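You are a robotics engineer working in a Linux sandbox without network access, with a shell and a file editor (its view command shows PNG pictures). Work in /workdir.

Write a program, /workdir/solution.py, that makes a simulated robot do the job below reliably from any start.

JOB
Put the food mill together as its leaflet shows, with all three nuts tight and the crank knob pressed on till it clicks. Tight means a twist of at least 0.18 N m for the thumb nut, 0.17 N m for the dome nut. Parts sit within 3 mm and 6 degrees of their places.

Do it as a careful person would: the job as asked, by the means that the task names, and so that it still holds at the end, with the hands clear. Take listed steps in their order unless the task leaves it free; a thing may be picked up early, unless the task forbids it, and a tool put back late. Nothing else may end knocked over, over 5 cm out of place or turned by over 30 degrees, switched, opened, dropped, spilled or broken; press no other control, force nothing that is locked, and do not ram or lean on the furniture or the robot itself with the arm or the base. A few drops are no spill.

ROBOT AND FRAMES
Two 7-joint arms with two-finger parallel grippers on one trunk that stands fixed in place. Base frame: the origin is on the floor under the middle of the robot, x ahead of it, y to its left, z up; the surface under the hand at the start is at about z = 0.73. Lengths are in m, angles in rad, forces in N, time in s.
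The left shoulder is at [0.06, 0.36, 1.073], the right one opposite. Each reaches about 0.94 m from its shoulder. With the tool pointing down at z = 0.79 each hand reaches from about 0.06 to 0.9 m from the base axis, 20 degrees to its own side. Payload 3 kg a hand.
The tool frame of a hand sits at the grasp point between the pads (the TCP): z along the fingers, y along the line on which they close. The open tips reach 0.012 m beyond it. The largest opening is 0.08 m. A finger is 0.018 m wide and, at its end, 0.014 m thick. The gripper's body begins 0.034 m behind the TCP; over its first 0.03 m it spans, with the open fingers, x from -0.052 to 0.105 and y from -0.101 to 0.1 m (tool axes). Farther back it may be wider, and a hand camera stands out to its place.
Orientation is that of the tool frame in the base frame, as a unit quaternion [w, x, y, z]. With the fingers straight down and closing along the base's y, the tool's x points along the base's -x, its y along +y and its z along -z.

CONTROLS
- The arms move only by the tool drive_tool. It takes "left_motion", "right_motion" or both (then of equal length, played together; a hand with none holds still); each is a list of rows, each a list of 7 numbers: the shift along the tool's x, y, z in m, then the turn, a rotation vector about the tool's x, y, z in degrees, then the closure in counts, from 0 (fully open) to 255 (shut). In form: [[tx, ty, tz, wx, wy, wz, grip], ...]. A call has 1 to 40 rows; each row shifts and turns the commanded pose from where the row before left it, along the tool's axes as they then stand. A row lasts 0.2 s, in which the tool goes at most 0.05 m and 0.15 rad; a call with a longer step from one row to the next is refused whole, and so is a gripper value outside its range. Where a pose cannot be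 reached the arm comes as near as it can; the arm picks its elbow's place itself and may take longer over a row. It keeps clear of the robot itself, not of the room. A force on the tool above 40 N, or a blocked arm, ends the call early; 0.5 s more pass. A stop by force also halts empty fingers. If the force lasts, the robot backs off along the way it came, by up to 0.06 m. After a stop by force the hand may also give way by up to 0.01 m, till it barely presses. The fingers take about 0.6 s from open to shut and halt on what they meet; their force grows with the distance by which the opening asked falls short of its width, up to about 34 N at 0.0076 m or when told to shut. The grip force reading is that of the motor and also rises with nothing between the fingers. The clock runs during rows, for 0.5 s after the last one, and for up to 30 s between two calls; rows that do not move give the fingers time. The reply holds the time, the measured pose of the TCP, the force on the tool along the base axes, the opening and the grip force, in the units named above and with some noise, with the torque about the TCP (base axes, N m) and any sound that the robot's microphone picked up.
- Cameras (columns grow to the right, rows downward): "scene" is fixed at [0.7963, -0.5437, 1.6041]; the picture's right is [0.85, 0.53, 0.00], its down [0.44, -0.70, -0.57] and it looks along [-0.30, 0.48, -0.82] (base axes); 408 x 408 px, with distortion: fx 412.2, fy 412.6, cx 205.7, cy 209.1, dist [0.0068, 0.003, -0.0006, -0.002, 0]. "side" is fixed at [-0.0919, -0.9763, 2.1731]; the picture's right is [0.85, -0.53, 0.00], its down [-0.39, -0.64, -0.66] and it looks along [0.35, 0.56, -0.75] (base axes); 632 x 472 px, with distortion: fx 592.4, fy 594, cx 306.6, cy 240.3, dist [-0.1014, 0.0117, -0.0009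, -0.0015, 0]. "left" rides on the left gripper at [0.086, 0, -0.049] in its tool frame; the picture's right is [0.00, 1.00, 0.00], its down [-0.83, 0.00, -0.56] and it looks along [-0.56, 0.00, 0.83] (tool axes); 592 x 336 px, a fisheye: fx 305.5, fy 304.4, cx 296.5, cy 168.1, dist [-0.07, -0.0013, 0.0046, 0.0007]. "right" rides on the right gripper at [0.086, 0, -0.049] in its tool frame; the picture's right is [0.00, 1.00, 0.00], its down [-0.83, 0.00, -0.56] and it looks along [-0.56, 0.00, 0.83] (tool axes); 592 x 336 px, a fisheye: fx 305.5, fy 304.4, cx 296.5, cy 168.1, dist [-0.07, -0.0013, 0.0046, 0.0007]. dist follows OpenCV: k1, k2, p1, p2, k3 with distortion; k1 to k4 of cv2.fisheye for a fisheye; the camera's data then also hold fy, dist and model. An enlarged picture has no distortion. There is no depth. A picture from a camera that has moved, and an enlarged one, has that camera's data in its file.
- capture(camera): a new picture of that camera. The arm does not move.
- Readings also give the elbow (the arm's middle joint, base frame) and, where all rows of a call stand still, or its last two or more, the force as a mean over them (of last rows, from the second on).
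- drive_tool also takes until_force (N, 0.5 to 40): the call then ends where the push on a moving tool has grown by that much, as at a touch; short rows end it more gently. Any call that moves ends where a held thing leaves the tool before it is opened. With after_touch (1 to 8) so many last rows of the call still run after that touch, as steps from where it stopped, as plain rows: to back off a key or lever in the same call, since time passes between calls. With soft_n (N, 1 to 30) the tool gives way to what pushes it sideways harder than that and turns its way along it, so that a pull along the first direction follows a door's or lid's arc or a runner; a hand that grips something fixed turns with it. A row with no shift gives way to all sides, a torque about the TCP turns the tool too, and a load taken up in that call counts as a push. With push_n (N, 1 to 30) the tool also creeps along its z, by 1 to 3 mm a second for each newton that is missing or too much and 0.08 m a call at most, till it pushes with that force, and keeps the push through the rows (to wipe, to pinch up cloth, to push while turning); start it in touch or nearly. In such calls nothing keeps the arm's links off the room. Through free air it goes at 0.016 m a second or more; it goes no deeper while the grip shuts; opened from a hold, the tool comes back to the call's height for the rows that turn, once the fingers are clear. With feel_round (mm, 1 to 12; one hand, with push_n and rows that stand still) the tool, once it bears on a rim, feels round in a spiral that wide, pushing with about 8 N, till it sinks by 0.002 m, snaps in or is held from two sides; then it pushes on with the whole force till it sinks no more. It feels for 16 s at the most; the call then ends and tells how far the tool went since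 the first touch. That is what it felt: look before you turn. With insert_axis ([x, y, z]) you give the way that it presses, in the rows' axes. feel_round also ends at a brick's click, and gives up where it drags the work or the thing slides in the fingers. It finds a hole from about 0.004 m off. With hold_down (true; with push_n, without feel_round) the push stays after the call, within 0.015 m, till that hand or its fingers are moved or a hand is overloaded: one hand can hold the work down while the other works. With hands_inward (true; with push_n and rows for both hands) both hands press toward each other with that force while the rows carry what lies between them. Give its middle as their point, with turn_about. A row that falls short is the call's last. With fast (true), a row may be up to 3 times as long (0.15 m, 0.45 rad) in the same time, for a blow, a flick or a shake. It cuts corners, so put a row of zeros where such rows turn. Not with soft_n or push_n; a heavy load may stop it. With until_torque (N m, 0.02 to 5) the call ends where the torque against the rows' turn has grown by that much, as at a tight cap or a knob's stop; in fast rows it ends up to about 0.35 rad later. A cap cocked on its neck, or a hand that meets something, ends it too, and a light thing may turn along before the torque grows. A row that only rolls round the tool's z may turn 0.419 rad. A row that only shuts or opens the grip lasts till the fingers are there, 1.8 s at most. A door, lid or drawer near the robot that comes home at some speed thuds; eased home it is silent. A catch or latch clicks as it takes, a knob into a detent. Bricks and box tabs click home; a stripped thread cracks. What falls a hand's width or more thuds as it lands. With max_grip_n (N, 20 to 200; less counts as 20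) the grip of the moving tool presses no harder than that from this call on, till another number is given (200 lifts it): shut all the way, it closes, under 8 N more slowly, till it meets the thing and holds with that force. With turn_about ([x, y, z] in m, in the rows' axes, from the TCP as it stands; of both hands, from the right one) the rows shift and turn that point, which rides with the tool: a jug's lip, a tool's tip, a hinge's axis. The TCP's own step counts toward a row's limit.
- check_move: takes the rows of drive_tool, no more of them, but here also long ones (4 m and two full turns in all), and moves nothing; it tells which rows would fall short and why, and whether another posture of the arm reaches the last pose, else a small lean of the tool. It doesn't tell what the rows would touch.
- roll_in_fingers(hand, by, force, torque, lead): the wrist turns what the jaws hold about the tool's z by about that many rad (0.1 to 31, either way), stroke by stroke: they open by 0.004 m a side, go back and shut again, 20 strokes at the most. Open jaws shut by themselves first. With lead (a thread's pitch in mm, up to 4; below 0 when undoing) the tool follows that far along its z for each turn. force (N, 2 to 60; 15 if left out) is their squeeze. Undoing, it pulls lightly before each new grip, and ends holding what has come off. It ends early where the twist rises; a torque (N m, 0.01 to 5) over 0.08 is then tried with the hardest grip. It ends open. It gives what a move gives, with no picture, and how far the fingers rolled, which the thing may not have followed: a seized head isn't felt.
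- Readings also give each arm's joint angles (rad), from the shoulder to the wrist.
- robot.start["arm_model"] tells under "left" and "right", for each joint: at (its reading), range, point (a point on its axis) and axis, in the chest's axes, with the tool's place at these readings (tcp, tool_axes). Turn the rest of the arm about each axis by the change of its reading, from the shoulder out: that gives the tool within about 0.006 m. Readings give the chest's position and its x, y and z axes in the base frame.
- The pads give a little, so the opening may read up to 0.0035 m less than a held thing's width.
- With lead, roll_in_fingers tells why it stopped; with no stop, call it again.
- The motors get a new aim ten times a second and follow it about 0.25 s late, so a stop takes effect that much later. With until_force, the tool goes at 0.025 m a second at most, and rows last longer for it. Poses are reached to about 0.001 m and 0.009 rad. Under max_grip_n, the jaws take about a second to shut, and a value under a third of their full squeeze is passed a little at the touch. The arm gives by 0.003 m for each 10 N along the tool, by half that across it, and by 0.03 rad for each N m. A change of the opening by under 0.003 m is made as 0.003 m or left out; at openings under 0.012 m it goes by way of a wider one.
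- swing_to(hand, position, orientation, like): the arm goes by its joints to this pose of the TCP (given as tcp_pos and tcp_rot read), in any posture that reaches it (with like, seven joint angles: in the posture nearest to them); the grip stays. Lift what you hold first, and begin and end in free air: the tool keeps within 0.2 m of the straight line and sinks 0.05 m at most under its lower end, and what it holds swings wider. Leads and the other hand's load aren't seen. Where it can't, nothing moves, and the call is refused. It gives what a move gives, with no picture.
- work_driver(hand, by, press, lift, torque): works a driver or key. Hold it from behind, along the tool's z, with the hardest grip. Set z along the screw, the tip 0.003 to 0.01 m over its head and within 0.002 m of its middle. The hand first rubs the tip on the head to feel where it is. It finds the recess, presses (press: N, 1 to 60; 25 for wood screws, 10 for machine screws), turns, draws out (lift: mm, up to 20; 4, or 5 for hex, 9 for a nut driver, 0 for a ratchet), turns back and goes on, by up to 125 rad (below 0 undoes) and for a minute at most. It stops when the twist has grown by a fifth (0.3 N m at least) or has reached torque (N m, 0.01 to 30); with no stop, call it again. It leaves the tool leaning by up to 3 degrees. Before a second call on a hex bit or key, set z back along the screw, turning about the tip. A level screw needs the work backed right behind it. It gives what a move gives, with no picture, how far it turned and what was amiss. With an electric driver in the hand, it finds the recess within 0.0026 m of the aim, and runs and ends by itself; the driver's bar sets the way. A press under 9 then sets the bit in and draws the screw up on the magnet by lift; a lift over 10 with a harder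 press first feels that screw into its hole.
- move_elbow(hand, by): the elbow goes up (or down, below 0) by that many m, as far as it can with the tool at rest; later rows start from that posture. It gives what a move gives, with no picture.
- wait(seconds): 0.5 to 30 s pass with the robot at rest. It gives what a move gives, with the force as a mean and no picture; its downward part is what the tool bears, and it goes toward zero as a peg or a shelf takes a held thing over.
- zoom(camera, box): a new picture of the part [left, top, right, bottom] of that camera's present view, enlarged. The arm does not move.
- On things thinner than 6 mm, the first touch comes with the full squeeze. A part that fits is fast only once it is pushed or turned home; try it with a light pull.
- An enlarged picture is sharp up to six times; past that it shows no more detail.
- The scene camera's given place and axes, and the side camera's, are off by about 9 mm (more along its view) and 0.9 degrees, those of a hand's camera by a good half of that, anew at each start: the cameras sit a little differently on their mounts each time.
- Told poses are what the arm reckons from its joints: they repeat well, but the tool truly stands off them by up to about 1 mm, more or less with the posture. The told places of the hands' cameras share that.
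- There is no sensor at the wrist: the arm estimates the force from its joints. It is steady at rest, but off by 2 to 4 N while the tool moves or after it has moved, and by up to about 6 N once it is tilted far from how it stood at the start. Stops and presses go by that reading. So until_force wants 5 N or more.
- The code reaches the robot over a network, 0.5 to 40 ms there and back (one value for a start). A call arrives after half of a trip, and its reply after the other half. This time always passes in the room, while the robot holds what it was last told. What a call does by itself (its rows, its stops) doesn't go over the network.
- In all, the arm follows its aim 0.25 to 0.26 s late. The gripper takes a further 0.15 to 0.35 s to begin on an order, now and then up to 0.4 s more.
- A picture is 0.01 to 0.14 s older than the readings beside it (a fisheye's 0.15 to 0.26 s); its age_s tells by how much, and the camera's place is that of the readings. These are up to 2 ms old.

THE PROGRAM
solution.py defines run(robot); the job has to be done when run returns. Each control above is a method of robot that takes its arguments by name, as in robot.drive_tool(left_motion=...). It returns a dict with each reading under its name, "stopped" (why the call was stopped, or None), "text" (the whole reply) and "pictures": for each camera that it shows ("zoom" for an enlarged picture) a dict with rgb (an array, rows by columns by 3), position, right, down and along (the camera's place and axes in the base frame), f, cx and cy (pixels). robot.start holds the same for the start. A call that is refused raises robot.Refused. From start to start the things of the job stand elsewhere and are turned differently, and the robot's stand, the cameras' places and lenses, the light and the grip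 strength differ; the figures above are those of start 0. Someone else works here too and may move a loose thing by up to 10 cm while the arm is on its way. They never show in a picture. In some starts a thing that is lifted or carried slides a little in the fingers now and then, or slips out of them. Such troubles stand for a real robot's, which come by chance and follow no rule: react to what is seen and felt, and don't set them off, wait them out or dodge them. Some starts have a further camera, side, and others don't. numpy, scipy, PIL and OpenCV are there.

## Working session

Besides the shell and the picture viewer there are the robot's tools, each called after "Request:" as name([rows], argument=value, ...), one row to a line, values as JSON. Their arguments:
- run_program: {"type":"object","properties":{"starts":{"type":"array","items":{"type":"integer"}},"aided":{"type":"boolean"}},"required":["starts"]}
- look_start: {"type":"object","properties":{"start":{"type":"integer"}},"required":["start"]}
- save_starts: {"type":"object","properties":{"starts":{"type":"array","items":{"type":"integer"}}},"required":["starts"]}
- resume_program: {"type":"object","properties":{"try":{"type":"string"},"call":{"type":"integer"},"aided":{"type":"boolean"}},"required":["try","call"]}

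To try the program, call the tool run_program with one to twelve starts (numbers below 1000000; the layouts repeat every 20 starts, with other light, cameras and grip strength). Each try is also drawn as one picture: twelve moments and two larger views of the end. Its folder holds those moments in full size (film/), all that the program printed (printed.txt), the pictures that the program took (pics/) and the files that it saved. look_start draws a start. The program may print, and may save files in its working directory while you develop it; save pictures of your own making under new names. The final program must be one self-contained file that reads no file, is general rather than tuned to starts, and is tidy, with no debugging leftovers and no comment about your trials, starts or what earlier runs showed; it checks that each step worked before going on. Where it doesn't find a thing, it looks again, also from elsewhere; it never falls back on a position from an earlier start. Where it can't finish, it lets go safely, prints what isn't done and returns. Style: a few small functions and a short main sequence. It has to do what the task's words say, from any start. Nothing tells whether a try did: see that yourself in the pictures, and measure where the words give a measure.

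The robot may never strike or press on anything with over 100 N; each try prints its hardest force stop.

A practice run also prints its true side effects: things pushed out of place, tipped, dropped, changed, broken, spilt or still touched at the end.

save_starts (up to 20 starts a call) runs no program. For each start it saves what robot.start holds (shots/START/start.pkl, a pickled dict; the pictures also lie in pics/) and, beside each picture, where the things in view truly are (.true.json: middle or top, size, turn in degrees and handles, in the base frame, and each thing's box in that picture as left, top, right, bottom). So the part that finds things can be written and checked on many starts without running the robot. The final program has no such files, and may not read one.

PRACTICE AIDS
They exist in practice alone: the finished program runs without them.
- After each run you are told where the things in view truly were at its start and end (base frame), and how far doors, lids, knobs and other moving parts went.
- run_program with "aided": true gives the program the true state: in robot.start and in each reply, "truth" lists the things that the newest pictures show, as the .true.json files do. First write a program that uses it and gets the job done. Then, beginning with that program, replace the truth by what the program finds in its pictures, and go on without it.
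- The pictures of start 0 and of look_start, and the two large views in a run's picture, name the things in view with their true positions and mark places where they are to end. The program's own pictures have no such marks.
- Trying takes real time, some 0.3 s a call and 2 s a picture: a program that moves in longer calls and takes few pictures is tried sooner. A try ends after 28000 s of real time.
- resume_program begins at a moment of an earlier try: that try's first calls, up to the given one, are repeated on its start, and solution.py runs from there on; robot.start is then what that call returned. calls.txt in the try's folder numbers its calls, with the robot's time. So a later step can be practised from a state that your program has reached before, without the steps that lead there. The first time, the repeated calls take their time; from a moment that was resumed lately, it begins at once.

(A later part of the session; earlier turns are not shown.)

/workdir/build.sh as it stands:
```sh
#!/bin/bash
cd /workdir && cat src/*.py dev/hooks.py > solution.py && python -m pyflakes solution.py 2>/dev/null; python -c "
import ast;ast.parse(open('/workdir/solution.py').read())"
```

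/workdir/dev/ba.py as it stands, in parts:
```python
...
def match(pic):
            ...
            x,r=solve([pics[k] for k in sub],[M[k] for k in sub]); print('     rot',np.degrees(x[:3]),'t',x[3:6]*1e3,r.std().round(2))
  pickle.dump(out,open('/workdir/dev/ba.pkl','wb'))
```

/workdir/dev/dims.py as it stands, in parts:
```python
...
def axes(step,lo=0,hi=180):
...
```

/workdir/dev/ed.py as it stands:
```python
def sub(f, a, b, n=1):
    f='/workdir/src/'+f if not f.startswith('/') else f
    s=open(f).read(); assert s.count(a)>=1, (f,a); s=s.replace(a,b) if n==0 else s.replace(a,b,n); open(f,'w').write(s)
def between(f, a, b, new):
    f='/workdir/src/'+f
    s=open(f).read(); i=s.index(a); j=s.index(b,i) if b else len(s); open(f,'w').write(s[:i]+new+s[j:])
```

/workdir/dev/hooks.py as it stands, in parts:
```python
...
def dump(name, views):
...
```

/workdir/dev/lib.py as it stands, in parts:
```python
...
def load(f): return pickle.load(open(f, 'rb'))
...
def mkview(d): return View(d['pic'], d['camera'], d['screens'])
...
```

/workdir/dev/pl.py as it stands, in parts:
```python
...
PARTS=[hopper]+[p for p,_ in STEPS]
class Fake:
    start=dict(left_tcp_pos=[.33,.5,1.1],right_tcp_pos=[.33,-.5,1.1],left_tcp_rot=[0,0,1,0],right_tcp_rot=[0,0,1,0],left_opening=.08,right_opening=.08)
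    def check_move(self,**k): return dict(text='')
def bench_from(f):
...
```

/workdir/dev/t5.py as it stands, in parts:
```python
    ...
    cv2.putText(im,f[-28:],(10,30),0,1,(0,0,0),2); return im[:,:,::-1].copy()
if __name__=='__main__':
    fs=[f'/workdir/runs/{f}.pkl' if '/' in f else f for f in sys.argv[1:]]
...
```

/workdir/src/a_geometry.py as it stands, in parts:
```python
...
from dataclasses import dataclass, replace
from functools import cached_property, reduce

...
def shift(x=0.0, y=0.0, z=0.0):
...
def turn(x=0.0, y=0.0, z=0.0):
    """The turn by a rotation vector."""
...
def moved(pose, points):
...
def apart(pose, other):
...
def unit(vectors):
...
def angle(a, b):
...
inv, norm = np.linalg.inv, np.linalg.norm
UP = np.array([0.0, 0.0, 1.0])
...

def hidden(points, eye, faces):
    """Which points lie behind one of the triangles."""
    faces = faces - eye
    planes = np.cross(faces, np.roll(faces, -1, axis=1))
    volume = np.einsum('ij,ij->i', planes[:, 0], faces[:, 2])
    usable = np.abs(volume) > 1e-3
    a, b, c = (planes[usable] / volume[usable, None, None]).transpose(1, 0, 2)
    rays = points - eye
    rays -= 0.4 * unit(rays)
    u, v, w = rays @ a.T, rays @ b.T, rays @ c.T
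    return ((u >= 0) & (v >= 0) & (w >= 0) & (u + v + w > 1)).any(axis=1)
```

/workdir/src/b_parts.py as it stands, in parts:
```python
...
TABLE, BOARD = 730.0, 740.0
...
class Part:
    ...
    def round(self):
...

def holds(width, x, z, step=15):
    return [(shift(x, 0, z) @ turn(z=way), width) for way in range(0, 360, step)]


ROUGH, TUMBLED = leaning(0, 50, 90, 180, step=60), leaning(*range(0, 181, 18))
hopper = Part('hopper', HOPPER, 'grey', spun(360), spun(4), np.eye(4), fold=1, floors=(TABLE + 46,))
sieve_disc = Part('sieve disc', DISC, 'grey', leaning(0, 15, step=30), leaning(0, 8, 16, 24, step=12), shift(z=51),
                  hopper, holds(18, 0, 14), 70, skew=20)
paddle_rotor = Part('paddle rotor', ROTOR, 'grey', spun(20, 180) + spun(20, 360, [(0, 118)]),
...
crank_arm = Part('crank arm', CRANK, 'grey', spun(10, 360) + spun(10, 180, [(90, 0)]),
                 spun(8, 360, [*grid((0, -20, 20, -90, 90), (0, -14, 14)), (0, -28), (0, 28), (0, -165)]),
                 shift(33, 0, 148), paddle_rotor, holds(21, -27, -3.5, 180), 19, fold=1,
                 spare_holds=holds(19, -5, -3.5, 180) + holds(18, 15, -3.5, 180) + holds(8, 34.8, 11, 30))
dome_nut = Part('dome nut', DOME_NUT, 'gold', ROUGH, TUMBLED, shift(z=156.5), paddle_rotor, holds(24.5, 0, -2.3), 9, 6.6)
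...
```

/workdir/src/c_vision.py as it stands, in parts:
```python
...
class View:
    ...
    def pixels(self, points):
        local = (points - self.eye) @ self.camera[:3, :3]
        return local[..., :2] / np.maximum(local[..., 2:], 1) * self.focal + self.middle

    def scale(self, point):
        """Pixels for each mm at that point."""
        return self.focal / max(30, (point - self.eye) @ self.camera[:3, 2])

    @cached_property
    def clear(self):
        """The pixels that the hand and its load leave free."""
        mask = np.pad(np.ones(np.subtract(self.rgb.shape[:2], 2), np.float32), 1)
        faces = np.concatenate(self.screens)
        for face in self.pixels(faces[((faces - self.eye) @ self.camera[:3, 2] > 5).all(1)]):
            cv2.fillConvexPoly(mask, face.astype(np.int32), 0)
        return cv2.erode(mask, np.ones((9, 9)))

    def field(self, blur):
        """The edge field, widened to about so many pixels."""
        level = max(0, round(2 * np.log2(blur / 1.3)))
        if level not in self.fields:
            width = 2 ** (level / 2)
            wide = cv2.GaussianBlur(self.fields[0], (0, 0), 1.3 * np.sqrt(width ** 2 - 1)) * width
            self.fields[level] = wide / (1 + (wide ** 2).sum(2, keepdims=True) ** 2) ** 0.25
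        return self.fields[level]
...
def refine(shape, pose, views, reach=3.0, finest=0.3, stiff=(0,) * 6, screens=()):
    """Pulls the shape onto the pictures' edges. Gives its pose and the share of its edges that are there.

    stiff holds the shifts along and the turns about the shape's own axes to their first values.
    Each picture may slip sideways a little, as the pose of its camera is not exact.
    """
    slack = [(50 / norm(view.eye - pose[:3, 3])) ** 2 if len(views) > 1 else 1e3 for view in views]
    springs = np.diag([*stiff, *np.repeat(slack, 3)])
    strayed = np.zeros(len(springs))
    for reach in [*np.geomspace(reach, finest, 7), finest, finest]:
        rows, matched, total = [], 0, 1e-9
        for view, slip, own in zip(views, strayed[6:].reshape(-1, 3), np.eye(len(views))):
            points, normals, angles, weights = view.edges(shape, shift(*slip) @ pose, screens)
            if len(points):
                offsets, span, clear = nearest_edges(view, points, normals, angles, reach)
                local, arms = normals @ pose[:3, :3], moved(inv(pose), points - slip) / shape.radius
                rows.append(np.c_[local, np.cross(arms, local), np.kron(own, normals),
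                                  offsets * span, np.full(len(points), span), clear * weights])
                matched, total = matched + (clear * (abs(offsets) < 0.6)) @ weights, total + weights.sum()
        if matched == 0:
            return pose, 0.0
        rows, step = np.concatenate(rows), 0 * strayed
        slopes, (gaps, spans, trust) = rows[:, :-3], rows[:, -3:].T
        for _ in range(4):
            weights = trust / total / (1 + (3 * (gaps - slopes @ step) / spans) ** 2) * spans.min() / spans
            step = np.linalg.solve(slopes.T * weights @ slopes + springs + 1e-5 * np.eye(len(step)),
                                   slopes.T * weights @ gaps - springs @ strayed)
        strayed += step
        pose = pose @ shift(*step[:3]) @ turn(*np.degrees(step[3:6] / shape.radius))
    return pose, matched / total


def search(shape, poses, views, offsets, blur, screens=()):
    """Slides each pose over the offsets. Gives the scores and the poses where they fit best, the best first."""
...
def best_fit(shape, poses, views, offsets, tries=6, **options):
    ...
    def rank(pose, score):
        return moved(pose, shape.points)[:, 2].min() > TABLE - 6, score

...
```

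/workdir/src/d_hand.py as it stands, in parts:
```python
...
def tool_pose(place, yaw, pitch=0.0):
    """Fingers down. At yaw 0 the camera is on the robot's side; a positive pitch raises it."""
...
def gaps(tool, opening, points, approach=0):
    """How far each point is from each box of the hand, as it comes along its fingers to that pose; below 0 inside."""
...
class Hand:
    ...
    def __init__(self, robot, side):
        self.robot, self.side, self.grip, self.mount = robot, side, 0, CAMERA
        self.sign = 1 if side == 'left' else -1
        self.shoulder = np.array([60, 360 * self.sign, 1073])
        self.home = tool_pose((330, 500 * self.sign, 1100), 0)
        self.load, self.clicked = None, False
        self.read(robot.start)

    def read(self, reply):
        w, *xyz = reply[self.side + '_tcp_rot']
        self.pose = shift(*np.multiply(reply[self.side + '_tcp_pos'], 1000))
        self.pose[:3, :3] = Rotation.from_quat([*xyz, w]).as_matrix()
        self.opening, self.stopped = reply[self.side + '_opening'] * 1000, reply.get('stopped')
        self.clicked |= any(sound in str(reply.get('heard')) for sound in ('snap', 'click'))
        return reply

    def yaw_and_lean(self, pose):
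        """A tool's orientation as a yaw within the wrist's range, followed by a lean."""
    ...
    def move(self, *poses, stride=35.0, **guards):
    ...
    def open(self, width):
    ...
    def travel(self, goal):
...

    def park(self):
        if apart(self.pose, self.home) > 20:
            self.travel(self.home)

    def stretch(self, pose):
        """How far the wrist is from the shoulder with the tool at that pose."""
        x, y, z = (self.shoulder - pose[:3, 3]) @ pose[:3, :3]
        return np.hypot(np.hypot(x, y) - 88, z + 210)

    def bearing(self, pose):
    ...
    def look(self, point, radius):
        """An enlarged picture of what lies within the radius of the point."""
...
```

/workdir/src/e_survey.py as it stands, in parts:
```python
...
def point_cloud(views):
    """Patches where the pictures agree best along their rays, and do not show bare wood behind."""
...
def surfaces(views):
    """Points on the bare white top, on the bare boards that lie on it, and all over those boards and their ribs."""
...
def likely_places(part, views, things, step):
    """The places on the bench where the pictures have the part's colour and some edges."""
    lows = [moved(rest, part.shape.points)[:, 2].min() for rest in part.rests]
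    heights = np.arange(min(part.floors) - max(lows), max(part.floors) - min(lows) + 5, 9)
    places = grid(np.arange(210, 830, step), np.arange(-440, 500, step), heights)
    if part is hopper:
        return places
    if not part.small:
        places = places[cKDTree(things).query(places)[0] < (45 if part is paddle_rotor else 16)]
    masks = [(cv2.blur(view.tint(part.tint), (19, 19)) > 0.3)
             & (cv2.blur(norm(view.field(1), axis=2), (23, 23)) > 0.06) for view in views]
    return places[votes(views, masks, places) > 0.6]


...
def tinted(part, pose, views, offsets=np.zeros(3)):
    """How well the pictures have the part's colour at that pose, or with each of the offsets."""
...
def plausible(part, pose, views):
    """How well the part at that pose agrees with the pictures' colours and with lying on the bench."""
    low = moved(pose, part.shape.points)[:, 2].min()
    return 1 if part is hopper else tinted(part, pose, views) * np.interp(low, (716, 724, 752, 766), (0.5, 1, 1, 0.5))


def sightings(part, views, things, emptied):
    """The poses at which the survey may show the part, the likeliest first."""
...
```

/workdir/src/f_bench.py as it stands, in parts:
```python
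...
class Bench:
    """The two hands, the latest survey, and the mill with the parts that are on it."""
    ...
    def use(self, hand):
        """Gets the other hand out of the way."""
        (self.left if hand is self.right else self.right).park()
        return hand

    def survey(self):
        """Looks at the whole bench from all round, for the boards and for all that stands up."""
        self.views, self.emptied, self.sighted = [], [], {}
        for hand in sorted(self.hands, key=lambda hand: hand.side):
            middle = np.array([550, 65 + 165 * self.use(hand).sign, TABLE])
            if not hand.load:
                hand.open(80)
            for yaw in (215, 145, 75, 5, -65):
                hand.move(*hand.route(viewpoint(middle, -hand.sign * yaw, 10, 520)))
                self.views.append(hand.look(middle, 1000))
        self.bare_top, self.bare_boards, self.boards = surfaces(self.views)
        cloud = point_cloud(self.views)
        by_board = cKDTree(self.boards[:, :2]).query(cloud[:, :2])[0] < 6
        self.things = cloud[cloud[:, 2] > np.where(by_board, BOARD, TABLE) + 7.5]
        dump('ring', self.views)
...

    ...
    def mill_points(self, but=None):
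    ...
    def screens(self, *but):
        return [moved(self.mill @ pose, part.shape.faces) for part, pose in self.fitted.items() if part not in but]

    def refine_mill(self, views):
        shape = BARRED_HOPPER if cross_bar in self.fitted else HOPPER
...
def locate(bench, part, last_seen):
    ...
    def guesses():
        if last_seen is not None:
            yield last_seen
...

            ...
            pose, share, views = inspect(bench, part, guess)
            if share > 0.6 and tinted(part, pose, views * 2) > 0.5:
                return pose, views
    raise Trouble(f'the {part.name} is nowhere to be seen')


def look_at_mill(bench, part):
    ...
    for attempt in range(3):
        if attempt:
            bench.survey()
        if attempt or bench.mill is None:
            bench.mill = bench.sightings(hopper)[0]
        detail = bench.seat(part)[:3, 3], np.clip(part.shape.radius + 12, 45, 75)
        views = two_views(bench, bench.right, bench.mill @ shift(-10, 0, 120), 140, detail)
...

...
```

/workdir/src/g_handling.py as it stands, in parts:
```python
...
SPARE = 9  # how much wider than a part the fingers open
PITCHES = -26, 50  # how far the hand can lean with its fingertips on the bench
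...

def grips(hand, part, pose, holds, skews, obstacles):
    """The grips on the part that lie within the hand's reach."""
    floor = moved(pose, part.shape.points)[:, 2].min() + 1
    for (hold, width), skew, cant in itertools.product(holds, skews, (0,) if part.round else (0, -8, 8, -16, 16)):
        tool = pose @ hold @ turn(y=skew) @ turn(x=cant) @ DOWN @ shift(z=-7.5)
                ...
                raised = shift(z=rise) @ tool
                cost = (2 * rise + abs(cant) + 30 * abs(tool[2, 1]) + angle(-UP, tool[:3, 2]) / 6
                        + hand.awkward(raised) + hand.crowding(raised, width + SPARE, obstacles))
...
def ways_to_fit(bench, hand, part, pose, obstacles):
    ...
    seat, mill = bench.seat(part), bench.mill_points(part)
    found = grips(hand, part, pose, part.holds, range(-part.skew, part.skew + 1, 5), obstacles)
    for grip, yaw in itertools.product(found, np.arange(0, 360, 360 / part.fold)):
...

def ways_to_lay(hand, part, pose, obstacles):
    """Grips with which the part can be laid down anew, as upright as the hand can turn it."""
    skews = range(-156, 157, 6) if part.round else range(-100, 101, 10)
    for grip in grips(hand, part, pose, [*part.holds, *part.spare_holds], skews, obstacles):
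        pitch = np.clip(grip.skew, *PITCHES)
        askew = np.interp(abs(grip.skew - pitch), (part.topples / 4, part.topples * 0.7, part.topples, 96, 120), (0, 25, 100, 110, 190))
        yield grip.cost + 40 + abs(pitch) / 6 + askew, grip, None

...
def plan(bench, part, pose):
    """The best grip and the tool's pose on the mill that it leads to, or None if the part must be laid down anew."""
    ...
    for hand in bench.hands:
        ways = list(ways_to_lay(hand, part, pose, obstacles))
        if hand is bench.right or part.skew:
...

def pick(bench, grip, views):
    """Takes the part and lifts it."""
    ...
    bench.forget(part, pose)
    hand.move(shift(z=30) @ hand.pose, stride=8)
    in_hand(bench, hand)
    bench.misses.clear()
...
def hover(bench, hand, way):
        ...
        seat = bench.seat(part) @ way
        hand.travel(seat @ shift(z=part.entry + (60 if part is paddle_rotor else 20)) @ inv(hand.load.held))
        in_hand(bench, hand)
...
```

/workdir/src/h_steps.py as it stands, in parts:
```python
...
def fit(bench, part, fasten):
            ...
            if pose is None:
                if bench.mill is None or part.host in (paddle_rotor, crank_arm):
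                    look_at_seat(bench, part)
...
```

```bash
cd /workdir && cp -r src src_023 && cat > /tmp/e1.py <<'EOF'
import sys; sys.path.insert(0,'/workdir/dev')
from ed import *
# share per axis
sub('c_vision.py', "        rows, matched, total = [], 0, 1e-9\n", "        rows, matched, total = [], np.zeros(3), np.full(3, 1e-9)\n")
sub('c_vision.py', """                matched, total = matched + (clear * (abs(offsets) < 0.6)) @ weights, total + weights.sum()
        if matched == 0:""", """                matched += (clear * (abs(offsets) < 0.6) * weights) @ local ** 2
                total += weights @ local ** 2
        if not matched.any():""")
sub('c_vision.py', "weights = trust / total / (1", "weights = trust / total.sum() / (1")
sub('c_vision.py', "    return pose, matched / total\n", "    return pose, min(matched.sum() / total.sum(), *matched / total + 0.25)\n")
sub('c_vision.py', """    stiff holds the shifts""", """    The share is low, too, if just those edges are missing that fix the shape along one of its axes.
    stiff holds the shifts""")
# masks
sub('c_vision.py', """    @cached_property
    def clear(self):
        \"\"\"The pixels that the hand and its load leave free.\"\"\"
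        mask = np.pad(np.ones(np.subtract(self.rgb.shape[:2], 2), np.float32), 1)
        faces = np.concatenate(self.screens)
        for face in self.pixels(faces[((faces - self.eye) @ self.camera[:3, 2] > 5).all(1)]):
            cv2.fillConvexPoly(mask, face.astype(np.int32), 0)
        return cv2.erode(mask, np.ones((9, 9)))
""", """    def blank_out(self, *solids):
        \"\"\"Keeps only the pixels that the hand, its load and the solids leave clear.\"\"\"
        mask = np.pad(np.ones(np.subtract(self.rgb.shape[:2], 2), np.float32), 1)
        faces = np.concatenate([*self.screens, *solids])
        for face in self.pixels(faces[((faces - self.eye) @ self.camera[:3, 2] > 5).all(1)]):
            cv2.fillConvexPoly(mask, face.astype(np.int32), 0)
        self.clear = cv2.erode(mask, np.ones((9, 9)))
        self.fields = {0: self.fields[0] * self.clear[..., None]}
""")
sub('a_geometry.py', "from functools import cached_property, reduce", "from functools import reduce")
sub('f_bench.py', """                self.views.append(hand.look(middle, 1000))
""", """                self.views.append(hand.look(middle, 1000))
                self.views[-1].blank_out(*self.screens())
""")
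sub('f_bench.py', """        return [moved(self.mill @ pose, part.shape.faces) for part, pose in self.fitted.items() if part not in but]
""", """        return [moved(self.mill @ pose, part.shape.faces) for part, pose in self.fitted.items()
                if part not in but and self.mill is not None]
""")
sub('f_bench.py', """        if attempt:
            bench.survey()
        if attempt or bench.mill is None:
""", """        if attempt:
            bench.mill = None
            bench.survey()
        if bench.mill is None:
""")
sub('f_bench.py', """            if share > 0.6 and tinted(part, pose, views * 2) > 0.5:
""", """            if share > 0.6 and tinted(part, pose, views * 2) > 0.5 and lowest(part.shape, pose) > TABLE - 8:
""")
sub('a_geometry.py', """def hidden(points""", """def lowest(shape, pose):
    return moved(pose, shape.points)[:, 2].min()


def hidden(points""")
sub('c_vision.py', "return moved(pose, shape.points)[:, 2].min() > TABLE - 6, score", "return lowest(shape, pose) > TABLE - 6, score")
sub('e_survey.py', "lows = [moved(rest, part.shape.points)[:, 2].min() for rest in part.rests]", "lows = [lowest(part.shape, rest) for rest in part.rests]")
sub('e_survey.py', "    low = moved(pose, part.shape.points)[:, 2].min()\n", "    low = lowest(part.shape, pose)\n")
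sub('g_handling.py', "floor = moved(pose, part.shape.points)[:, 2].min() + 1", "floor = lowest(part.shape, pose) + 1")
sub('b_parts.py', "(0, -28), (0, 28), (0, -165)]", "(0, -28), (0, 28)]")
EOF
python /tmp/e1.py; cat dev/t19.py; grep -n "ring" runs/023_start*/log.txt | awk -F'[/: ]' '{printf "%s:%s ", $2,$NF}'
```

```text
from pl import *
import lib; L=[]; lib.note=lambda *a:L.append(a)
def note(*a): L.append(a)
F=FIRST+sorted(glob.glob('/workdir/runs/022_*/ring001.pkl'))+['/workdir/runs/021_start26/ring072.pkl','/workdir/runs/021_start20/ring085.pkl','/workdir/runs/022_start46/ring068.pkl','/workdir/runs/022_start50/ring065.pkl']
for f in F[int(sys.argv[1])::2]:
    b=cached(f); s=int(re.search(r'start(\d+)',f)[1]); T=layout_truth(s); out=[]
    for part in (crank_arm,):
        t=time.process_time(); S=b.sightings(part); out.append(f"{part.name[-4:]} d{norm(S[0][:3,3]-T[part.name][0]):.0f} {[x[0] for x in L[-1][2]]} {time.process_time()-t:.0f}s")
    print(s,' | '.join(out),S[0][:3,3].round() if '001' not in f else '',flush=True)
023_start10:1 023_start10:84)]} 023_start10:8 023_start10:84)]} 023_start10:737)] 023_start10:#33 023_start10:#35 023_start10:moved 023_start10:#36 023_start10:37 023_start10:84)]} 023_start10:740)] 023_start10:#38 023_start10:#40 023_start10:#41 023_start10:#42 023_start10:#45 023_start10:51 023_start10:57 023_start10:68 023_start10:76 023_start10:91 023_start10:117 023_start12:1 023_start12:84)]} 023_start12:20 023_start12:84)]} 023_start12:34 023_start12:84)]} 023_start12:731)] 023_start12:#43 023_start12:#45 023_start12:#46 023_start12:-0.9] 023_start12:#47 023_start12:#49 023_start12:#50 023_start12:#51 023_start12:#54 023_start12:71 023_start12:84)]} 023_start12:83 023_start12:84)]} 023_start12:90 023_start12:84)]} 023_start12:98 023_start12:84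)]} 023_start14:1 023_start14:84)]} 023_start14:739)] 023_start14:#27 023_start14:#29 023_start14:#30 023_start14:0.7] 023_start14:#31 023_start14:#33 023_start14:#34 023_start14:#35 023_start14:#37 023_start14:#38 023_start14:#39 023_start14:#41 023_start14:#42 023_start14:#43 023_start14:#46 023_start14:60 023_start14:84)]} 023_start14:82 023_start14:83)]} 023_start14:100 023_start14:84)]} 023_start18:1 023_start18:0)]} 023_start18:747)] 023_start18:#35 023_start18:#37 023_start18:#38 023_start18:-1.1] 023_start18:#39 023_start18:#41 023_start18:#42 023_start18:#43 023_start18:#46 023_start18:80 023_start18:0)]} 023_start18:92 023_start18:0)]} 023_start18:101 023_start18:0)]} 023_start2:1 023_start2:0)]} 023_start2:16 023_start2:0)]} 023_start2:21 023_start2:0)]} 023_start3:1 023_start3:0)]} 023_start3:16 023_start3:0)]} 023_start3:22 023_start3:0)]} 023_start3:28 023_start3:0)]} 023_start3:34 023_start3:0)]} 023_start3:40 023_start3:0)]} 023_start5:1 023_start5:0)]} 023_start5:16 023_start5:0)]} 023_start5:751)] 023_start5:#33 023_start5:#35 023_start5:#36 023_start5:#37 023_start5:#40 023_start5:45 023_start5:0)]} 023_start5:63 023_start5:0)]} 023_start5:89 023_start5:0)]} 023_start5:115 023_start5:0)]} 023_start6:1 023_start6:0)]} 023_start6:8 023_start6:0)]} 023_start6:18 023_start6:0)]} 023_start6:752)] 023_start6:#39 023_start6:#41 023_start6:#42 023_start6:#43 023_start6:#46 023_start6:52 023_start6:0)]} 023_start6:69 023_start6:0)]} 023_start6:95 023_start6:0)]} 023_start6:135 023_start6:84)]} 023_start6:143 023_start6:84)]} 023_start7:1 023_start7:0)]} 023_start7:755)] 023_start7:#27 023_start7:#29 023_start7:#30 023_start7:0.5] 023_start7:#31 023_start7:32 023_start7:0)]} 023_start7:736)] 023_start7:#33 023_start7:#34 023_start7:#35 023_start7:#36 023_start7:#37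 023_start7:seen 023_start7:#38 023_start7:39 023_start7:0)]} 023_start7:736)] 023_start7:#40 023_start7:#41 023_start7:#42 023_start7:#43 023_start7:61 023_start7:0)]} 023_start7:68 023_start7:0)]} 023_start7:76 023_start7:0)]} 023_start7:105 023_start7:0)]} 023_start8:1 023_start8:0)]} 023_start8:30 023_start8:0)]} 023_start8:32 023_start8:0)]} 023_start8:37 023_start8:0)]} 023_start8:39 023_start8:0)]} 023_start8:738)] 023_start8:#91 023_start8:#93 023_start8:#94 023_start8:0.7] 023_start8:#95 023_start8:#97 023_start8:#98 023_start8:#99 023_start8:#102 
```

```bash
cd /workdir && cat > dev/t41.py <<'EOF'
from pl import *
import lib; LL=[]; lib.note=lambda *a:LL.append(a)
def note(*a): LL.append(a)
def parse(s):
    a,b=re.findall(r'\[([^\[\]]*)\]/\[([^\[\]]*)\]',s)[0]; return shift(*map(float,a.split()))@turn(*map(float,b.split()))
CASES=[]
for f in sorted(glob.glob('/workdir/runs/023_start*/log.txt')):
    L=open(f).read().split('\n'); mill=None
    for i,l in enumerate(L):
        if re.match(r'\[\d+\] mill ',l): mill=parse(l)
        m=re.match(r'\[\d+\] dump ring (\d+)',l)
        if m and mill is not None:
            j=next(k for k in range(i,i+4) if 'TRUTH' in L[k]); T=eval(L[j].split('TRUTH')[1])
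            n=L[j+1] if 'sightings' in L[j+1] else L[j-1]
            name=re.search(r'sightings (\w+(?: [a-z]+)?)',n)[1]; old=eval(n[n.index('[('):])
            CASES.append((f.replace('log.txt',f'ring{int(m[1]):03d}.pkl'),mill,name,T,old))
def bench_masked(f,mill,name):
    b=Bench(Fake()); b.views=[mkview(v) for v in load(f)['views']]; b.emptied=[]; b.sighted={}; b.mill=mill
    part=next(p for p in PARTS if p.name==name)
    for p in PARTS[1:PARTS.index(part)]: b.fitted[p]=p.seat
    for v in b.views: v.blank_out(*b.screens())
    g=f.replace('ring','mcloud')
    if not os.path.exists(g):
        b.bare_top,b.bare_boards,b.boards=surfaces(b.views)
        cloud = point_cloud(b.views); on_board = cKDTree(b.boards[:, :2]).query(cloud[:, :2])[0] < 6
        pickle.dump((cloud[cloud[:, 2] > np.where(on_board, BOARD, TABLE) + 7.5],b.bare_top,b.bare_boards,b.boards),open(g,'wb'))
    b.things,b.bare_top,b.bare_boards,b.boards=load(g); return b,part
if __name__=='__main__':
  for f,mill,name,T,old in CASES[int(sys.argv[1])::2]:
    if name=='hopper' or len(sys.argv)>2 and not re.search(sys.argv[2],f+name): continue
    t=time.process_time(); b,part=bench_masked(f,mill,name); S=b.sightings(part); tr=np.array([c[:3] for c in T.get(name,[(0,0,0)]) if c[2]<850 or len(T[name])==1]).reshape(-1,3)
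    rank=lambda ps:next((k for k,p in enumerate(ps) if len(tr) and norm(tr[:,:2]-np.array(p)[:2],axis=1).min()<14),None)
    print(f[14:-4],name,tr.tolist(),'r',[round(norm(c[:2]-mill[:2,3])) for c in tr],'old',rank([o[1:] for o in old]),'new',rank([s[:3,3] for s in S]),[x[0] for x in LL[-1][2]],f'{time.process_time()-t:.0f}s',flush=True)
EOF
cd dev && export OMP_NUM_THREADS=1 OPENBLAS_NUM_THREADS=1; (timeout 570 python t41.py 0 "rotor|crank arm" > /tmp/a0.txt 2>&1 &  timeout 570 python t41.py 1 "rotor|crank arm" > /tmp/a1.txt 2>&1; wait); cat /tmp/a0.txt /tmp/a1.txt | sort
```

```text
023_start10/ring091 crank arm [[0, 0, 0]] r [561] old None new None [0.91, 0.55, 0.55, 0.49] 34s
023_start12/ring020 paddle rotor [[628, -101, 797]] r [206] old 0 new 0 [0.82, 0.45, 0.22] 48s
023_start12/ring083 crank arm [[465, 149, 759]] r [464] old 0 new 0 [0.81, 0.6, 0.55, 0.5] 31s
023_start12/ring090 crank arm [[465, 149, 759]] r [464] old 0 new 0 [0.81, 0.52, 0.47, 0.46] 29s
023_start12/ring098 crank arm [[434, 34, 749]] r [365] old 1 new 0 [0.71, 0.53, 0.51, 0.49] 31s
023_start14/ring082 crank arm [[436, 65, 755]] r [281] old 0 new 0 [0.93, 0.49, 0.47, 0.42] 31s
023_start18/ring080 crank arm [[492, 221, 755]] r [418] old 0 new 0 [0.84, 0.57, 0.54, 0.38] 30s
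023_start18/ring092 crank arm [[531, -83, 750]] r [116] old None new 0 [0.79, 0.58, 0.51, 0.5] 31s
023_start18/ring101 crank arm [[531, -83, 750]] r [116] old None new 0 [0.78, 0.44, 0.41, 0.38] 31s
023_start2/ring016 paddle rotor [[659, -75, 785]] r [129] old None new 0 [0.74, 0.44, 0.39] 45s
023_start2/ring021 paddle rotor [[659, -75, 785]] r [129] old None new 0 [0.74, 0.42, 0.38] 49s
023_start3/ring016 paddle rotor [[531, -195, 786]] r [97] old None new None [0.45, 0.37, 0.31] 48s
023_start3/ring022 paddle rotor [[531, -195, 786]] r [97] old None new 0 [0.61, 0.46, 0.31] 46s
023_start3/ring028 paddle rotor [[531, -195, 786]] r [97] old 0 new None [0.47, 0.38, 0.31] 44s
023_start3/ring034 paddle rotor [[579, 18, 791]] r [315] old 0 new 0 [0.87, 0.46, 0.3] 46s
023_start3/ring040 paddle rotor [[583, -8, 791]] r [291] old 0 new 0 [0.88, 0.46, 0.32] 46s
023_start5/ring016 paddle rotor [[720, 39, 789]] r [171] old 0 new 0 [0.83, 0.41, 0.35] 42s
023_start5/ring089 crank arm [[626, 88, 763]] r [231] old 0 new 0 [0.83, 0.47, 0.44, 0.43] 25s
023_start6/ring018 paddle rotor [[575, 75, 797]] r [218] old 0 new 0 [0.85, 0.46, 0.44] 51s
023_start6/ring095 crank arm [[628, 88, 749]] r [246] old 0 new 0 [0.73, 0.57, 0.49, 0.47] 35s
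023_start7/ring105 crank arm [[512, 179, 755]] r [358] old 0 new 0 [0.87, 0.52, 0.47, 0.39] 33s
```

```bash
cd /workdir && cat > /tmp/e2.py <<'EOF'
import sys; sys.path.insert(0,'/workdir/dev')
from ed import *
# posture
sub('d_hand.py', """        self.clicked |= any(""", """        self.joints = reply[self.side + '_joint angles']
        self.clicked |= any(""")
sub('d_hand.py', """    def park(self):
        if apart(self.pose, self.home) > 20:
            self.travel(self.home)
""", """    def park(self):
        \"\"\"Goes home, and there takes up its first posture again.\"\"\"
        if apart(self.pose, self.home) > 20:
            self.travel(self.home)
            with suppress(self.robot.Refused):
                self.read(self.robot.swing_to(hand=self.side, position=(self.home[:3, 3] / 1000).tolist(),
                                              orientation=[0, 0, 1, 0], like=self.posture))
            note('parked', self.side, self.joints)
""")
sub('d_hand.py', """        self.read(robot.start)
""", """        self.read(robot.start)
        self.posture = list(self.joints)
""")
sub('f_bench.py', """        \"\"\"Gets the other hand out of the way.\"\"\"
        (self.left if hand is self.right else self.right).park()
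""", """        \"\"\"Gets the other hand out of the way, and unwinds this one's shoulder, which creeps on with each trip.\"\"\"
        (self.left if hand is self.right else self.right).park()
        if abs(hand.joints[0]) > 1.4 and not hand.load:
            hand.park()
""")
# heights
sub('b_parts.py', "hopper, holds(18, 0, 14), 70, skew=20)", "hopper, holds(18, 0, 14), 78, skew=20)")
sub('g_handling.py', "(60 if part is paddle_rotor else 20)", "(80 if part is paddle_rotor else 20)")
sub('h_steps.py', "if bench.mill is None or part.host in (paddle_rotor, crank_arm):", "if attempt or bench.mill is None or part.host in (paddle_rotor, crank_arm):")
# way out
sub('g_handling.py', """def pick(bench, grip, views):""", """def way_out(bench, part, pose):
    \"\"\"The shift that draws a part on the bench out from under the hopper.\"\"\"
    away = (pose - bench.mill)[:3, 3] * (1, 1, 0)
    if norm(away) < 60 or pose[2, 3] > TABLE + 100:
        return np.zeros(3)
    above, points = cKDTree(bench.mill_points(part)[:, :2]), moved(pose, part.shape.points)
    return next(step for step in np.outer(np.arange(0, 400, 5), unit(away)) if above.query((points + step)[:, :2])[0].min() > 6)


def pick(bench, grip, views):""")
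sub('g_handling.py', """    hand.move(shift(z=30) @ hand.pose, stride=8)
    in_hand""", """    out = shift(*way_out(bench, part, pose)) @ hand.pose
    hand.move(shift(z=8) @ hand.pose, shift(z=8) @ out, shift(z=30) @ out, stride=8)
    in_hand""")
EOF
python /tmp/e2.py; sed -i 's/left_opening=.08,right_opening=.08)/left_opening=.08,right_opening=.08,**{s+"_joint angles":[0]*7 for s in ("left","right")})/' dev/pl.py; cat dev/t35.py; grep -E "plan" runs/023_start7/log.txt | tail -12 | cut -c1-150;  grep -E "plan" runs/023_start12/log.txt | tail -12 | cut -c1-150
```

```text
from pl import *
for run,ring,pl,c,r in [('023_start12',83,92,(466,149,755),66),('023_start6',135,None,(378,156,752),44)]:
    b=cached(f'/workdir/runs/{run}/ring{ring:03d}.pkl'); o,_,_=bench_from(sorted(glob.glob(f'/workdir/runs/{run}/plan*.pkl'))[-1]); b.mill,b.fitted=o.mill,o.fitted
    pose=shift(*c); place=pose[:3,3]; obstacles=b.obstacles(place); hand=b.right; print(run,hand.stretch(placed(DOWN,place)))
    for yaw in hand.bearing(pose)+np.arange(-150,181,30):
        tool=viewpoint(place,yaw,5,330 if r>45 else 210)
        print('  %.0f stretch %.0f awk %.1f crowd %.1f blocked %d'%(yaw,hand.stretch(tool),hand.awkward(tool),hand.crowding(shift(z=-20)@tool,80,obstacles),in_the_way(obstacles,(tool@CAMERA)[:3,3],place,r)),tool[:3,3].round())
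for f in ['023_start12/plan101','023_start7/plan085']:
    b,part,pose=bench_from(f'/workdir/runs/{f}.pkl'); obs=b.obstacles(pose[:3,3],part,pose); hand=b.right; print(f)
    W=sorted([*ways_to_lay(hand,part,pose,obs),*ways_to_fit(b,hand,part,pose,obs)],key=lambda w:w[0]); shown=[]
    for c,g,goal in W:
        if any(alike(g,o) for o in shown): continue
        shown.append(g); G=gaps(g.tool,g.width+SPARE,obs,50); C=((1-G/np.array([3]*6+[10]*5)[:,None]).clip(0)**2)
        print('  %s cost %.0f grip %.0f w %d skew %d cant %d'%('lay' if goal is None else 'fit',c,g.cost,g.width,g.skew,g.cant),C.sum(1).round(),'min',G[:6].min().round(1),'tip',lowest_tip(g.tool,g.width+SPARE).round(1),inv(g.held)[:3,3].round())
        if len(shown)>9: break
[1871] plan fit right 9.82 6.12 0 21 (29.36 [ 0.19 -0.19  0.  ]) 0
[1871] planned 99 14.80
[2028] plan fit right 26.22 25.42 0 21 (118.60 [ 3.96 -7.31  0.  ]) 0
[2028] planned 107 11.40
[2112] plan fit right 6.60 5.79 0 24.50 (49.05 [-1.24 -1.43  0.  ]) 0
[2112] planned 117 6.27
[2166] plan fit right 6.82 6.76 0 24.50 (56.05 [ 0.65 -1.33  0.  ]) 0
[2166] planned 123 7.60
[2243] plan fit right 0.31 0.28 0 28 (50.92 [0.09 0.03 0.  ]) 0
[2243] planned 133 6.02
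[2292] plan fit right 0.10 0.08 0 28 (62.35 [ 0.03 -0.01  0.  ]) 0
[2292] planned 139 6.34
[1493] plan fit right 17.14 16.75 0 21 (114.87 [-7.04  2.53  0.  ]) 0
[1493] planned 92 9.41
[1675] plan lay right 95.68 47.35 60 8 (168.47 [ 4.04 30.04  0.  ]) 0
[1675] planned 101 5.79
[1730] plan lay right 100.90 37.12 -50 8 (-11.71 [ 6.07 39.76  0.  ]) 0
[1730] planned 106 4.93
[1798] plan lay left 104.36 51.03 60 8 (-191.49 [ 3.91 29.61  0.  ]) 0
[1798] planned 111 5.46
[1862] plan lay left 104.96 36.19 -50 8 (-11.70 [ 6.11 39.8   0.  ]) 0
[1862] planned 116 5.03
[1907] plan lay right 119.68 57.46 70 8 (176.60 [14.17 17.08  0.  ]) 0
[1907] planned 121 5.25
```

```bash
cd /workdir && cat > /tmp/e3.py <<'EOF'
import sys; sys.path.insert(0,'/workdir/dev')
from ed import *
sub('g_handling.py', """def grips(hand, part, pose, holds, skews, obstacles):
    \"\"\"The grips on the part that lie within the hand's reach.\"\"\"
    floor = lowest(part.shape, pose) + 1
""", """def grips(bench, hand, part, pose, holds, skews, obstacles):
    \"\"\"The grips on the part that lie within the hand's reach.\"\"\"
    floor = lowest(part.shape, pose) + 1
    ledges = bench.boards[(norm(bench.boards - pose[:3, 3], axis=1) < part.shape.radius + 45) & (bench.boards[:, 2] > floor + 2)]
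""")
sub('g_handling.py', """                cost = (2 * rise + abs(cant)""", """                blocked = -gaps(raised, width + SPARE, ledges, 50).min(initial=0)
                cost = (2 * rise + 25 * blocked + abs(cant)""")
sub('g_handling.py', "found = grips(hand, part,", "found = grips(bench, hand, part,")
sub('g_handling.py', "def ways_to_lay(hand,", "def ways_to_lay(bench, hand,")
sub('g_handling.py', "list(ways_to_lay(hand,", "list(ways_to_lay(bench, hand,")
sub('g_handling.py', """    for grip in grips(hand, part, pose, [*part.holds, *part.spare_holds], skews, obstacles):
        pitch = np.clip(grip.skew, *PITCHES)
        askew = np.interp(abs(grip.skew - pitch), (part.topples / 4, part.topples * 0.7, part.topples, 96, 120), (0, 25, 100, 110, 190))
""", """    for grip in grips(bench, hand, part, pose, [*part.holds, *part.spare_holds], skews, obstacles):
        pitch = np.clip(grip.skew, *PITCHES)
        tilt = angle(UP, (tool_pose((0, 0, 0), 0, pitch) @ turn(x=-grip.cant) @ grip.held)[:3, 2])
        askew = np.interp(tilt, (part.topples / 4, part.topples * 0.7, part.topples, 96, 120), (0, 25, 100, 110, 190))
""")
sub('b_parts.py', """def holds(width, x, z, step=15):
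    return [(shift(x, 0, z) @ turn(z=way), width) for way in range(0, 360, step)]
""", """def holds(width, x, z, step=15):
    return [(shift(x, 0, z) @ turn(z=way), width) for way in range(0, 360, step)]


def side_holds(width, x, z):
    return [(shift(x, 0, z) @ turn(x=side) @ hold, width) for side in (-90, 90) for hold, _ in holds(width, 0, 4, 180)]
""")
sub('b_parts.py', "spare_holds=holds(19, -5, -3.5, 180) + holds(18, 15, -3.5, 180) + holds(8, 34.8, 11, 30))", """spare_holds=[*holds(19, -5, -3.5, 180), *holds(18, 15, -3.5, 180), *holds(8, 34.8, 11, 30),
                              *side_holds(10, -15, -5), *side_holds(10, 10, -5)])""")
EOF
python /tmp/e3.py; cat > dev/t42.py <<'EOF'
from pl import *
import lib; LL=[]; lib.note=lambda *a:LL.append(a)
def note(*a): LL.append(a)
F=sorted(glob.glob('/workdir/runs/02[23]_start*/plan*.pkl'))
for f in F[int(sys.argv[1])::2]:
    b,part,pose=bench_from(f)
    if len(sys.argv)>2 and not re.search(sys.argv[2],f+part.name): continue
    L=open(os.path.dirname(f)+'/log.txt').read().split('\n'); n=int(f[-7:-4]); i=next(k for k,l in enumerate(L) if re.match(rf'\[\d+\] planned {n} ',l))
    old=re.match(r'\[\d+\] plan (\w+) (\w+) ([\d.]+) [\d.]+ (-?\d+) ([\d.]+) \((-?[\d.]+)',L[i-1]); met='met something' in ' '.join(L[i:i+6])
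    if not old or (float(old[3])<5 and not met): continue
    t=time.process_time()
    try: g,goal=plan(b,part,pose)
    except Trouble as e: print(f,e); continue
    new=LL[-1]; yaw=g.hand.yaw_and_lean(g.tool)[0]
    same=old[1]==new[0][5:] and old[2]==g.hand.side and abs(float(old[6])-yaw)<3 and int(old[4])==g.skew and abs(float(old[3])-new[2])<1
    if not same or met: print(f[14:-4],part.name,'MET' if met else '','tilt %.0f'%angle(UP,pose[:3,2]),'old',*old.groups(),'| new',new[0][5:],g.hand.side,'%.1f'%new[2],g.skew,g.width,'%.0f'%yaw,'cant',g.cant,'hold',moved(inv(g.held),(0,0,7.5)).round(1),f'{time.process_time()-t:.0f}s',flush=True)
EOF
cd dev && export OMP_NUM_THREADS=1 OPENBLAS_NUM_THREADS=1; (timeout 575 python t42.py 0 > /tmp/a0.txt 2>&1 &  timeout 575 python t42.py 1 > /tmp/a1.txt 2>&1; wait); cat /tmp/a0.txt /tmp/a1.txt | sort
```

```text
022_start40/plan036 thumb nut  tilt 1 old fit right 40.49 0 25.50 12.34 | new fit right 5.7 0 25.5 12 cant 0 hold [-0.   0.   1.5] 7s
022_start40/plan044 thumb nut  tilt 24 old fit right 26.32 0 25.50 147.75 | new fit right 12.3 0 25.5 13 cant 0 hold [-0.   0.   1.5] 3s
022_start44/plan049 thumb nut MET tilt 2 old fit right 27.32 0 25.50 141.81 | new fit right 3.3 0 25.5 -8 cant 0 hold [-0.   0.   1.5] 5s
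022_start44/plan052 thumb nut  tilt 2 old fit right 29.68 0 25.50 2.27 | new fit right 2.3 0 25.5 17 cant 0 hold [ 0.  -0.   1.5] 5s
022_start44/plan072 dome nut  tilt 1 old fit right 7.13 0 24.50 29.86 | new fit right 6.6 0 24.5 45 cant 0 hold [-0.1  0.   0.7] 6s
022_start46/plan036 thumb nut  tilt 1 old fit right 34.55 0 25.50 -23.02 | new fit right 2.9 0 25.5 -8 cant 0 hold [0.  0.  1.5] 6s
022_start46/plan049 thumb nut  tilt 90 old lay right 197.39 120 25.50 0.50 | new lay right 193.2 120 25.5 1 cant 0 hold [-5.5  0.   1.5] 6s
022_start50/plan036 thumb nut MET tilt 2 old fit right 30.59 0 25.50 211.52 | new fit right 3.9 0 25.5 182 cant 0 hold [-0.  -0.   1.5] 6s
022_start50/plan039 thumb nut MET tilt 1 old fit right 29.98 0 25.50 26.92 | new fit right 3.4 0 25.5 -3 cant 0 hold [0.  0.  1.5] 6s
022_start50/plan042 thumb nut  tilt 2 old fit right 41.32 0 25.50 7.66 | new fit right 2.5 0 25.5 23 cant 0 hold [ 0.  -0.   1.5] 5s
022_start50/plan050 thumb nut  tilt 51 old lay right 113.35 -30 25.50 79.49 | new lay right 77.3 -36 25.5 80 cant 0 hold [-2.3 -0.   3.4] 4s
022_start53/plan004 sieve disc  tilt 0 old fit left 6.29 0 18 -66.20 | new fit left 5.5 0 18 -21 cant 0 hold [ 0.  0. 14.] 21s
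022_start53/plan054 crank arm  tilt 0 old fit right 11.17 0 21 144.04 | new fit right 8.7 0 21 144 cant 0 hold [-27.    0.   -0.5] 10s
022_start53/plan064 dome nut  tilt 31 old lay right 54.95 -36 24.50 128.54 | new fit right 11.4 0 24.5 114 cant 0 hold [-0.2 -0.  -2. ] 2s
022_start55/plan048 thumb nut  tilt 148 old lay left 180.56 144 25.50 -80.14 | new lay left 179.2 144 25.5 -80 cant 0 hold [-1.6 -0.  -1. ] 4s
022_start55/plan053 thumb nut  tilt 179 old lay right 221.15 156 25.50 102.24 | new lay right 218.3 156 25.5 102 cant 0 hold [-0.1  0.  -3.6] 5s
022_start57/plan044 thumb nut MET tilt 2 old lay right 66.57 -18 25.50 105.21 | new lay right 61.4 -18 25.5 90 cant 0 hold [0.  0.  1.5] 11s
022_start57/plan047 thumb nut  tilt 2 old lay right 72.44 -18 25.50 77.80 | new lay right 61.0 -18 25.5 78 cant 0 hold [-0.1 -0.   4.5] 11s
022_start57/plan078 dome nut MET tilt 27 old fit right 54.52 0 24.50 6.21 | new lay right 68.1 -36 24.5 6 cant 0 hold [-1.4 -0.   0.4] 7s
022_start57/plan085 dome nut MET tilt 147 old lay right 189.42 -114 24.50 -10.84 | new lay right 183.8 -120 24.5 21 cant 0 hold [-2.   0.  -5.4] 6s
022_start57/plan092 dome nut MET tilt 35 old lay left 87.68 0 24.50 -1.12 | new fit right 76.1 0 24.5 -1 cant 0 hold [-1.7  0.   0.2] 2s
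022_start57/plan097 dome nut MET tilt 146 old lay right 200.78 138 24.50 205.29 | new lay right 178.2 -120 24.5 23 cant 0 hold [-2.  -0.  -5.4] 6s
022_start57/plan102 dome nut  tilt 146 old lay right 204.64 126 24.50 169.17 | new lay right 183.6 138 24.5 204 cant 0 hold [-1.   0.  -3.8] 6s
023_start12/plan068 thumb nut  tilt 62 old lay left 87.55 60 25.50 -89.52 | new lay left 116.7 60 25.5 -97 cant 0 hold [-2.7  0.   2.9] 5s
023_start12/plan101 crank arm MET tilt 90 old lay right 95.68 60 8 168.47 | new lay right 150.0 0 10 79 cant 0 hold [-15.   4.  -5.] 8s
023_start12/plan106 crank arm MET tilt 90 old lay right 100.90 -50 8 -11.71 | new lay right 149.9 0 10 79 cant 0 hold [-15.   4.  -5.] 9s
023_start12/plan111 crank arm MET tilt 90 old lay left 104.36 60 8 -191.49 | new lay right 149.9 0 10 79 cant 0 hold [-15.   4.  -5.] 8s
023_start12/plan116 crank arm MET tilt 90 old lay left 104.96 -50 8 -11.70 | new lay right 149.9 0 10 79 cant 0 hold [-15.   4.  -5.] 9s
023_start12/plan121 crank arm MET tilt 90 old lay right 119.68 70 8 176.60 | new lay right 149.9 0 10 79 cant 0 hold [-15.   4.  -5.] 8s
023_start7/plan085 crank arm MET tilt 15 old fit right 24.49 0 21 125.52 | new lay right 43.8 0 8 96 cant 0 hold [34.8  0.  11. ] 14s
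023_start7/plan090 crank arm MET tilt 15 old fit right 33.42 0 21 -54.45 | new lay right 43.8 0 8 96 cant 0 hold [34.8  0.  11. ] 13s
```

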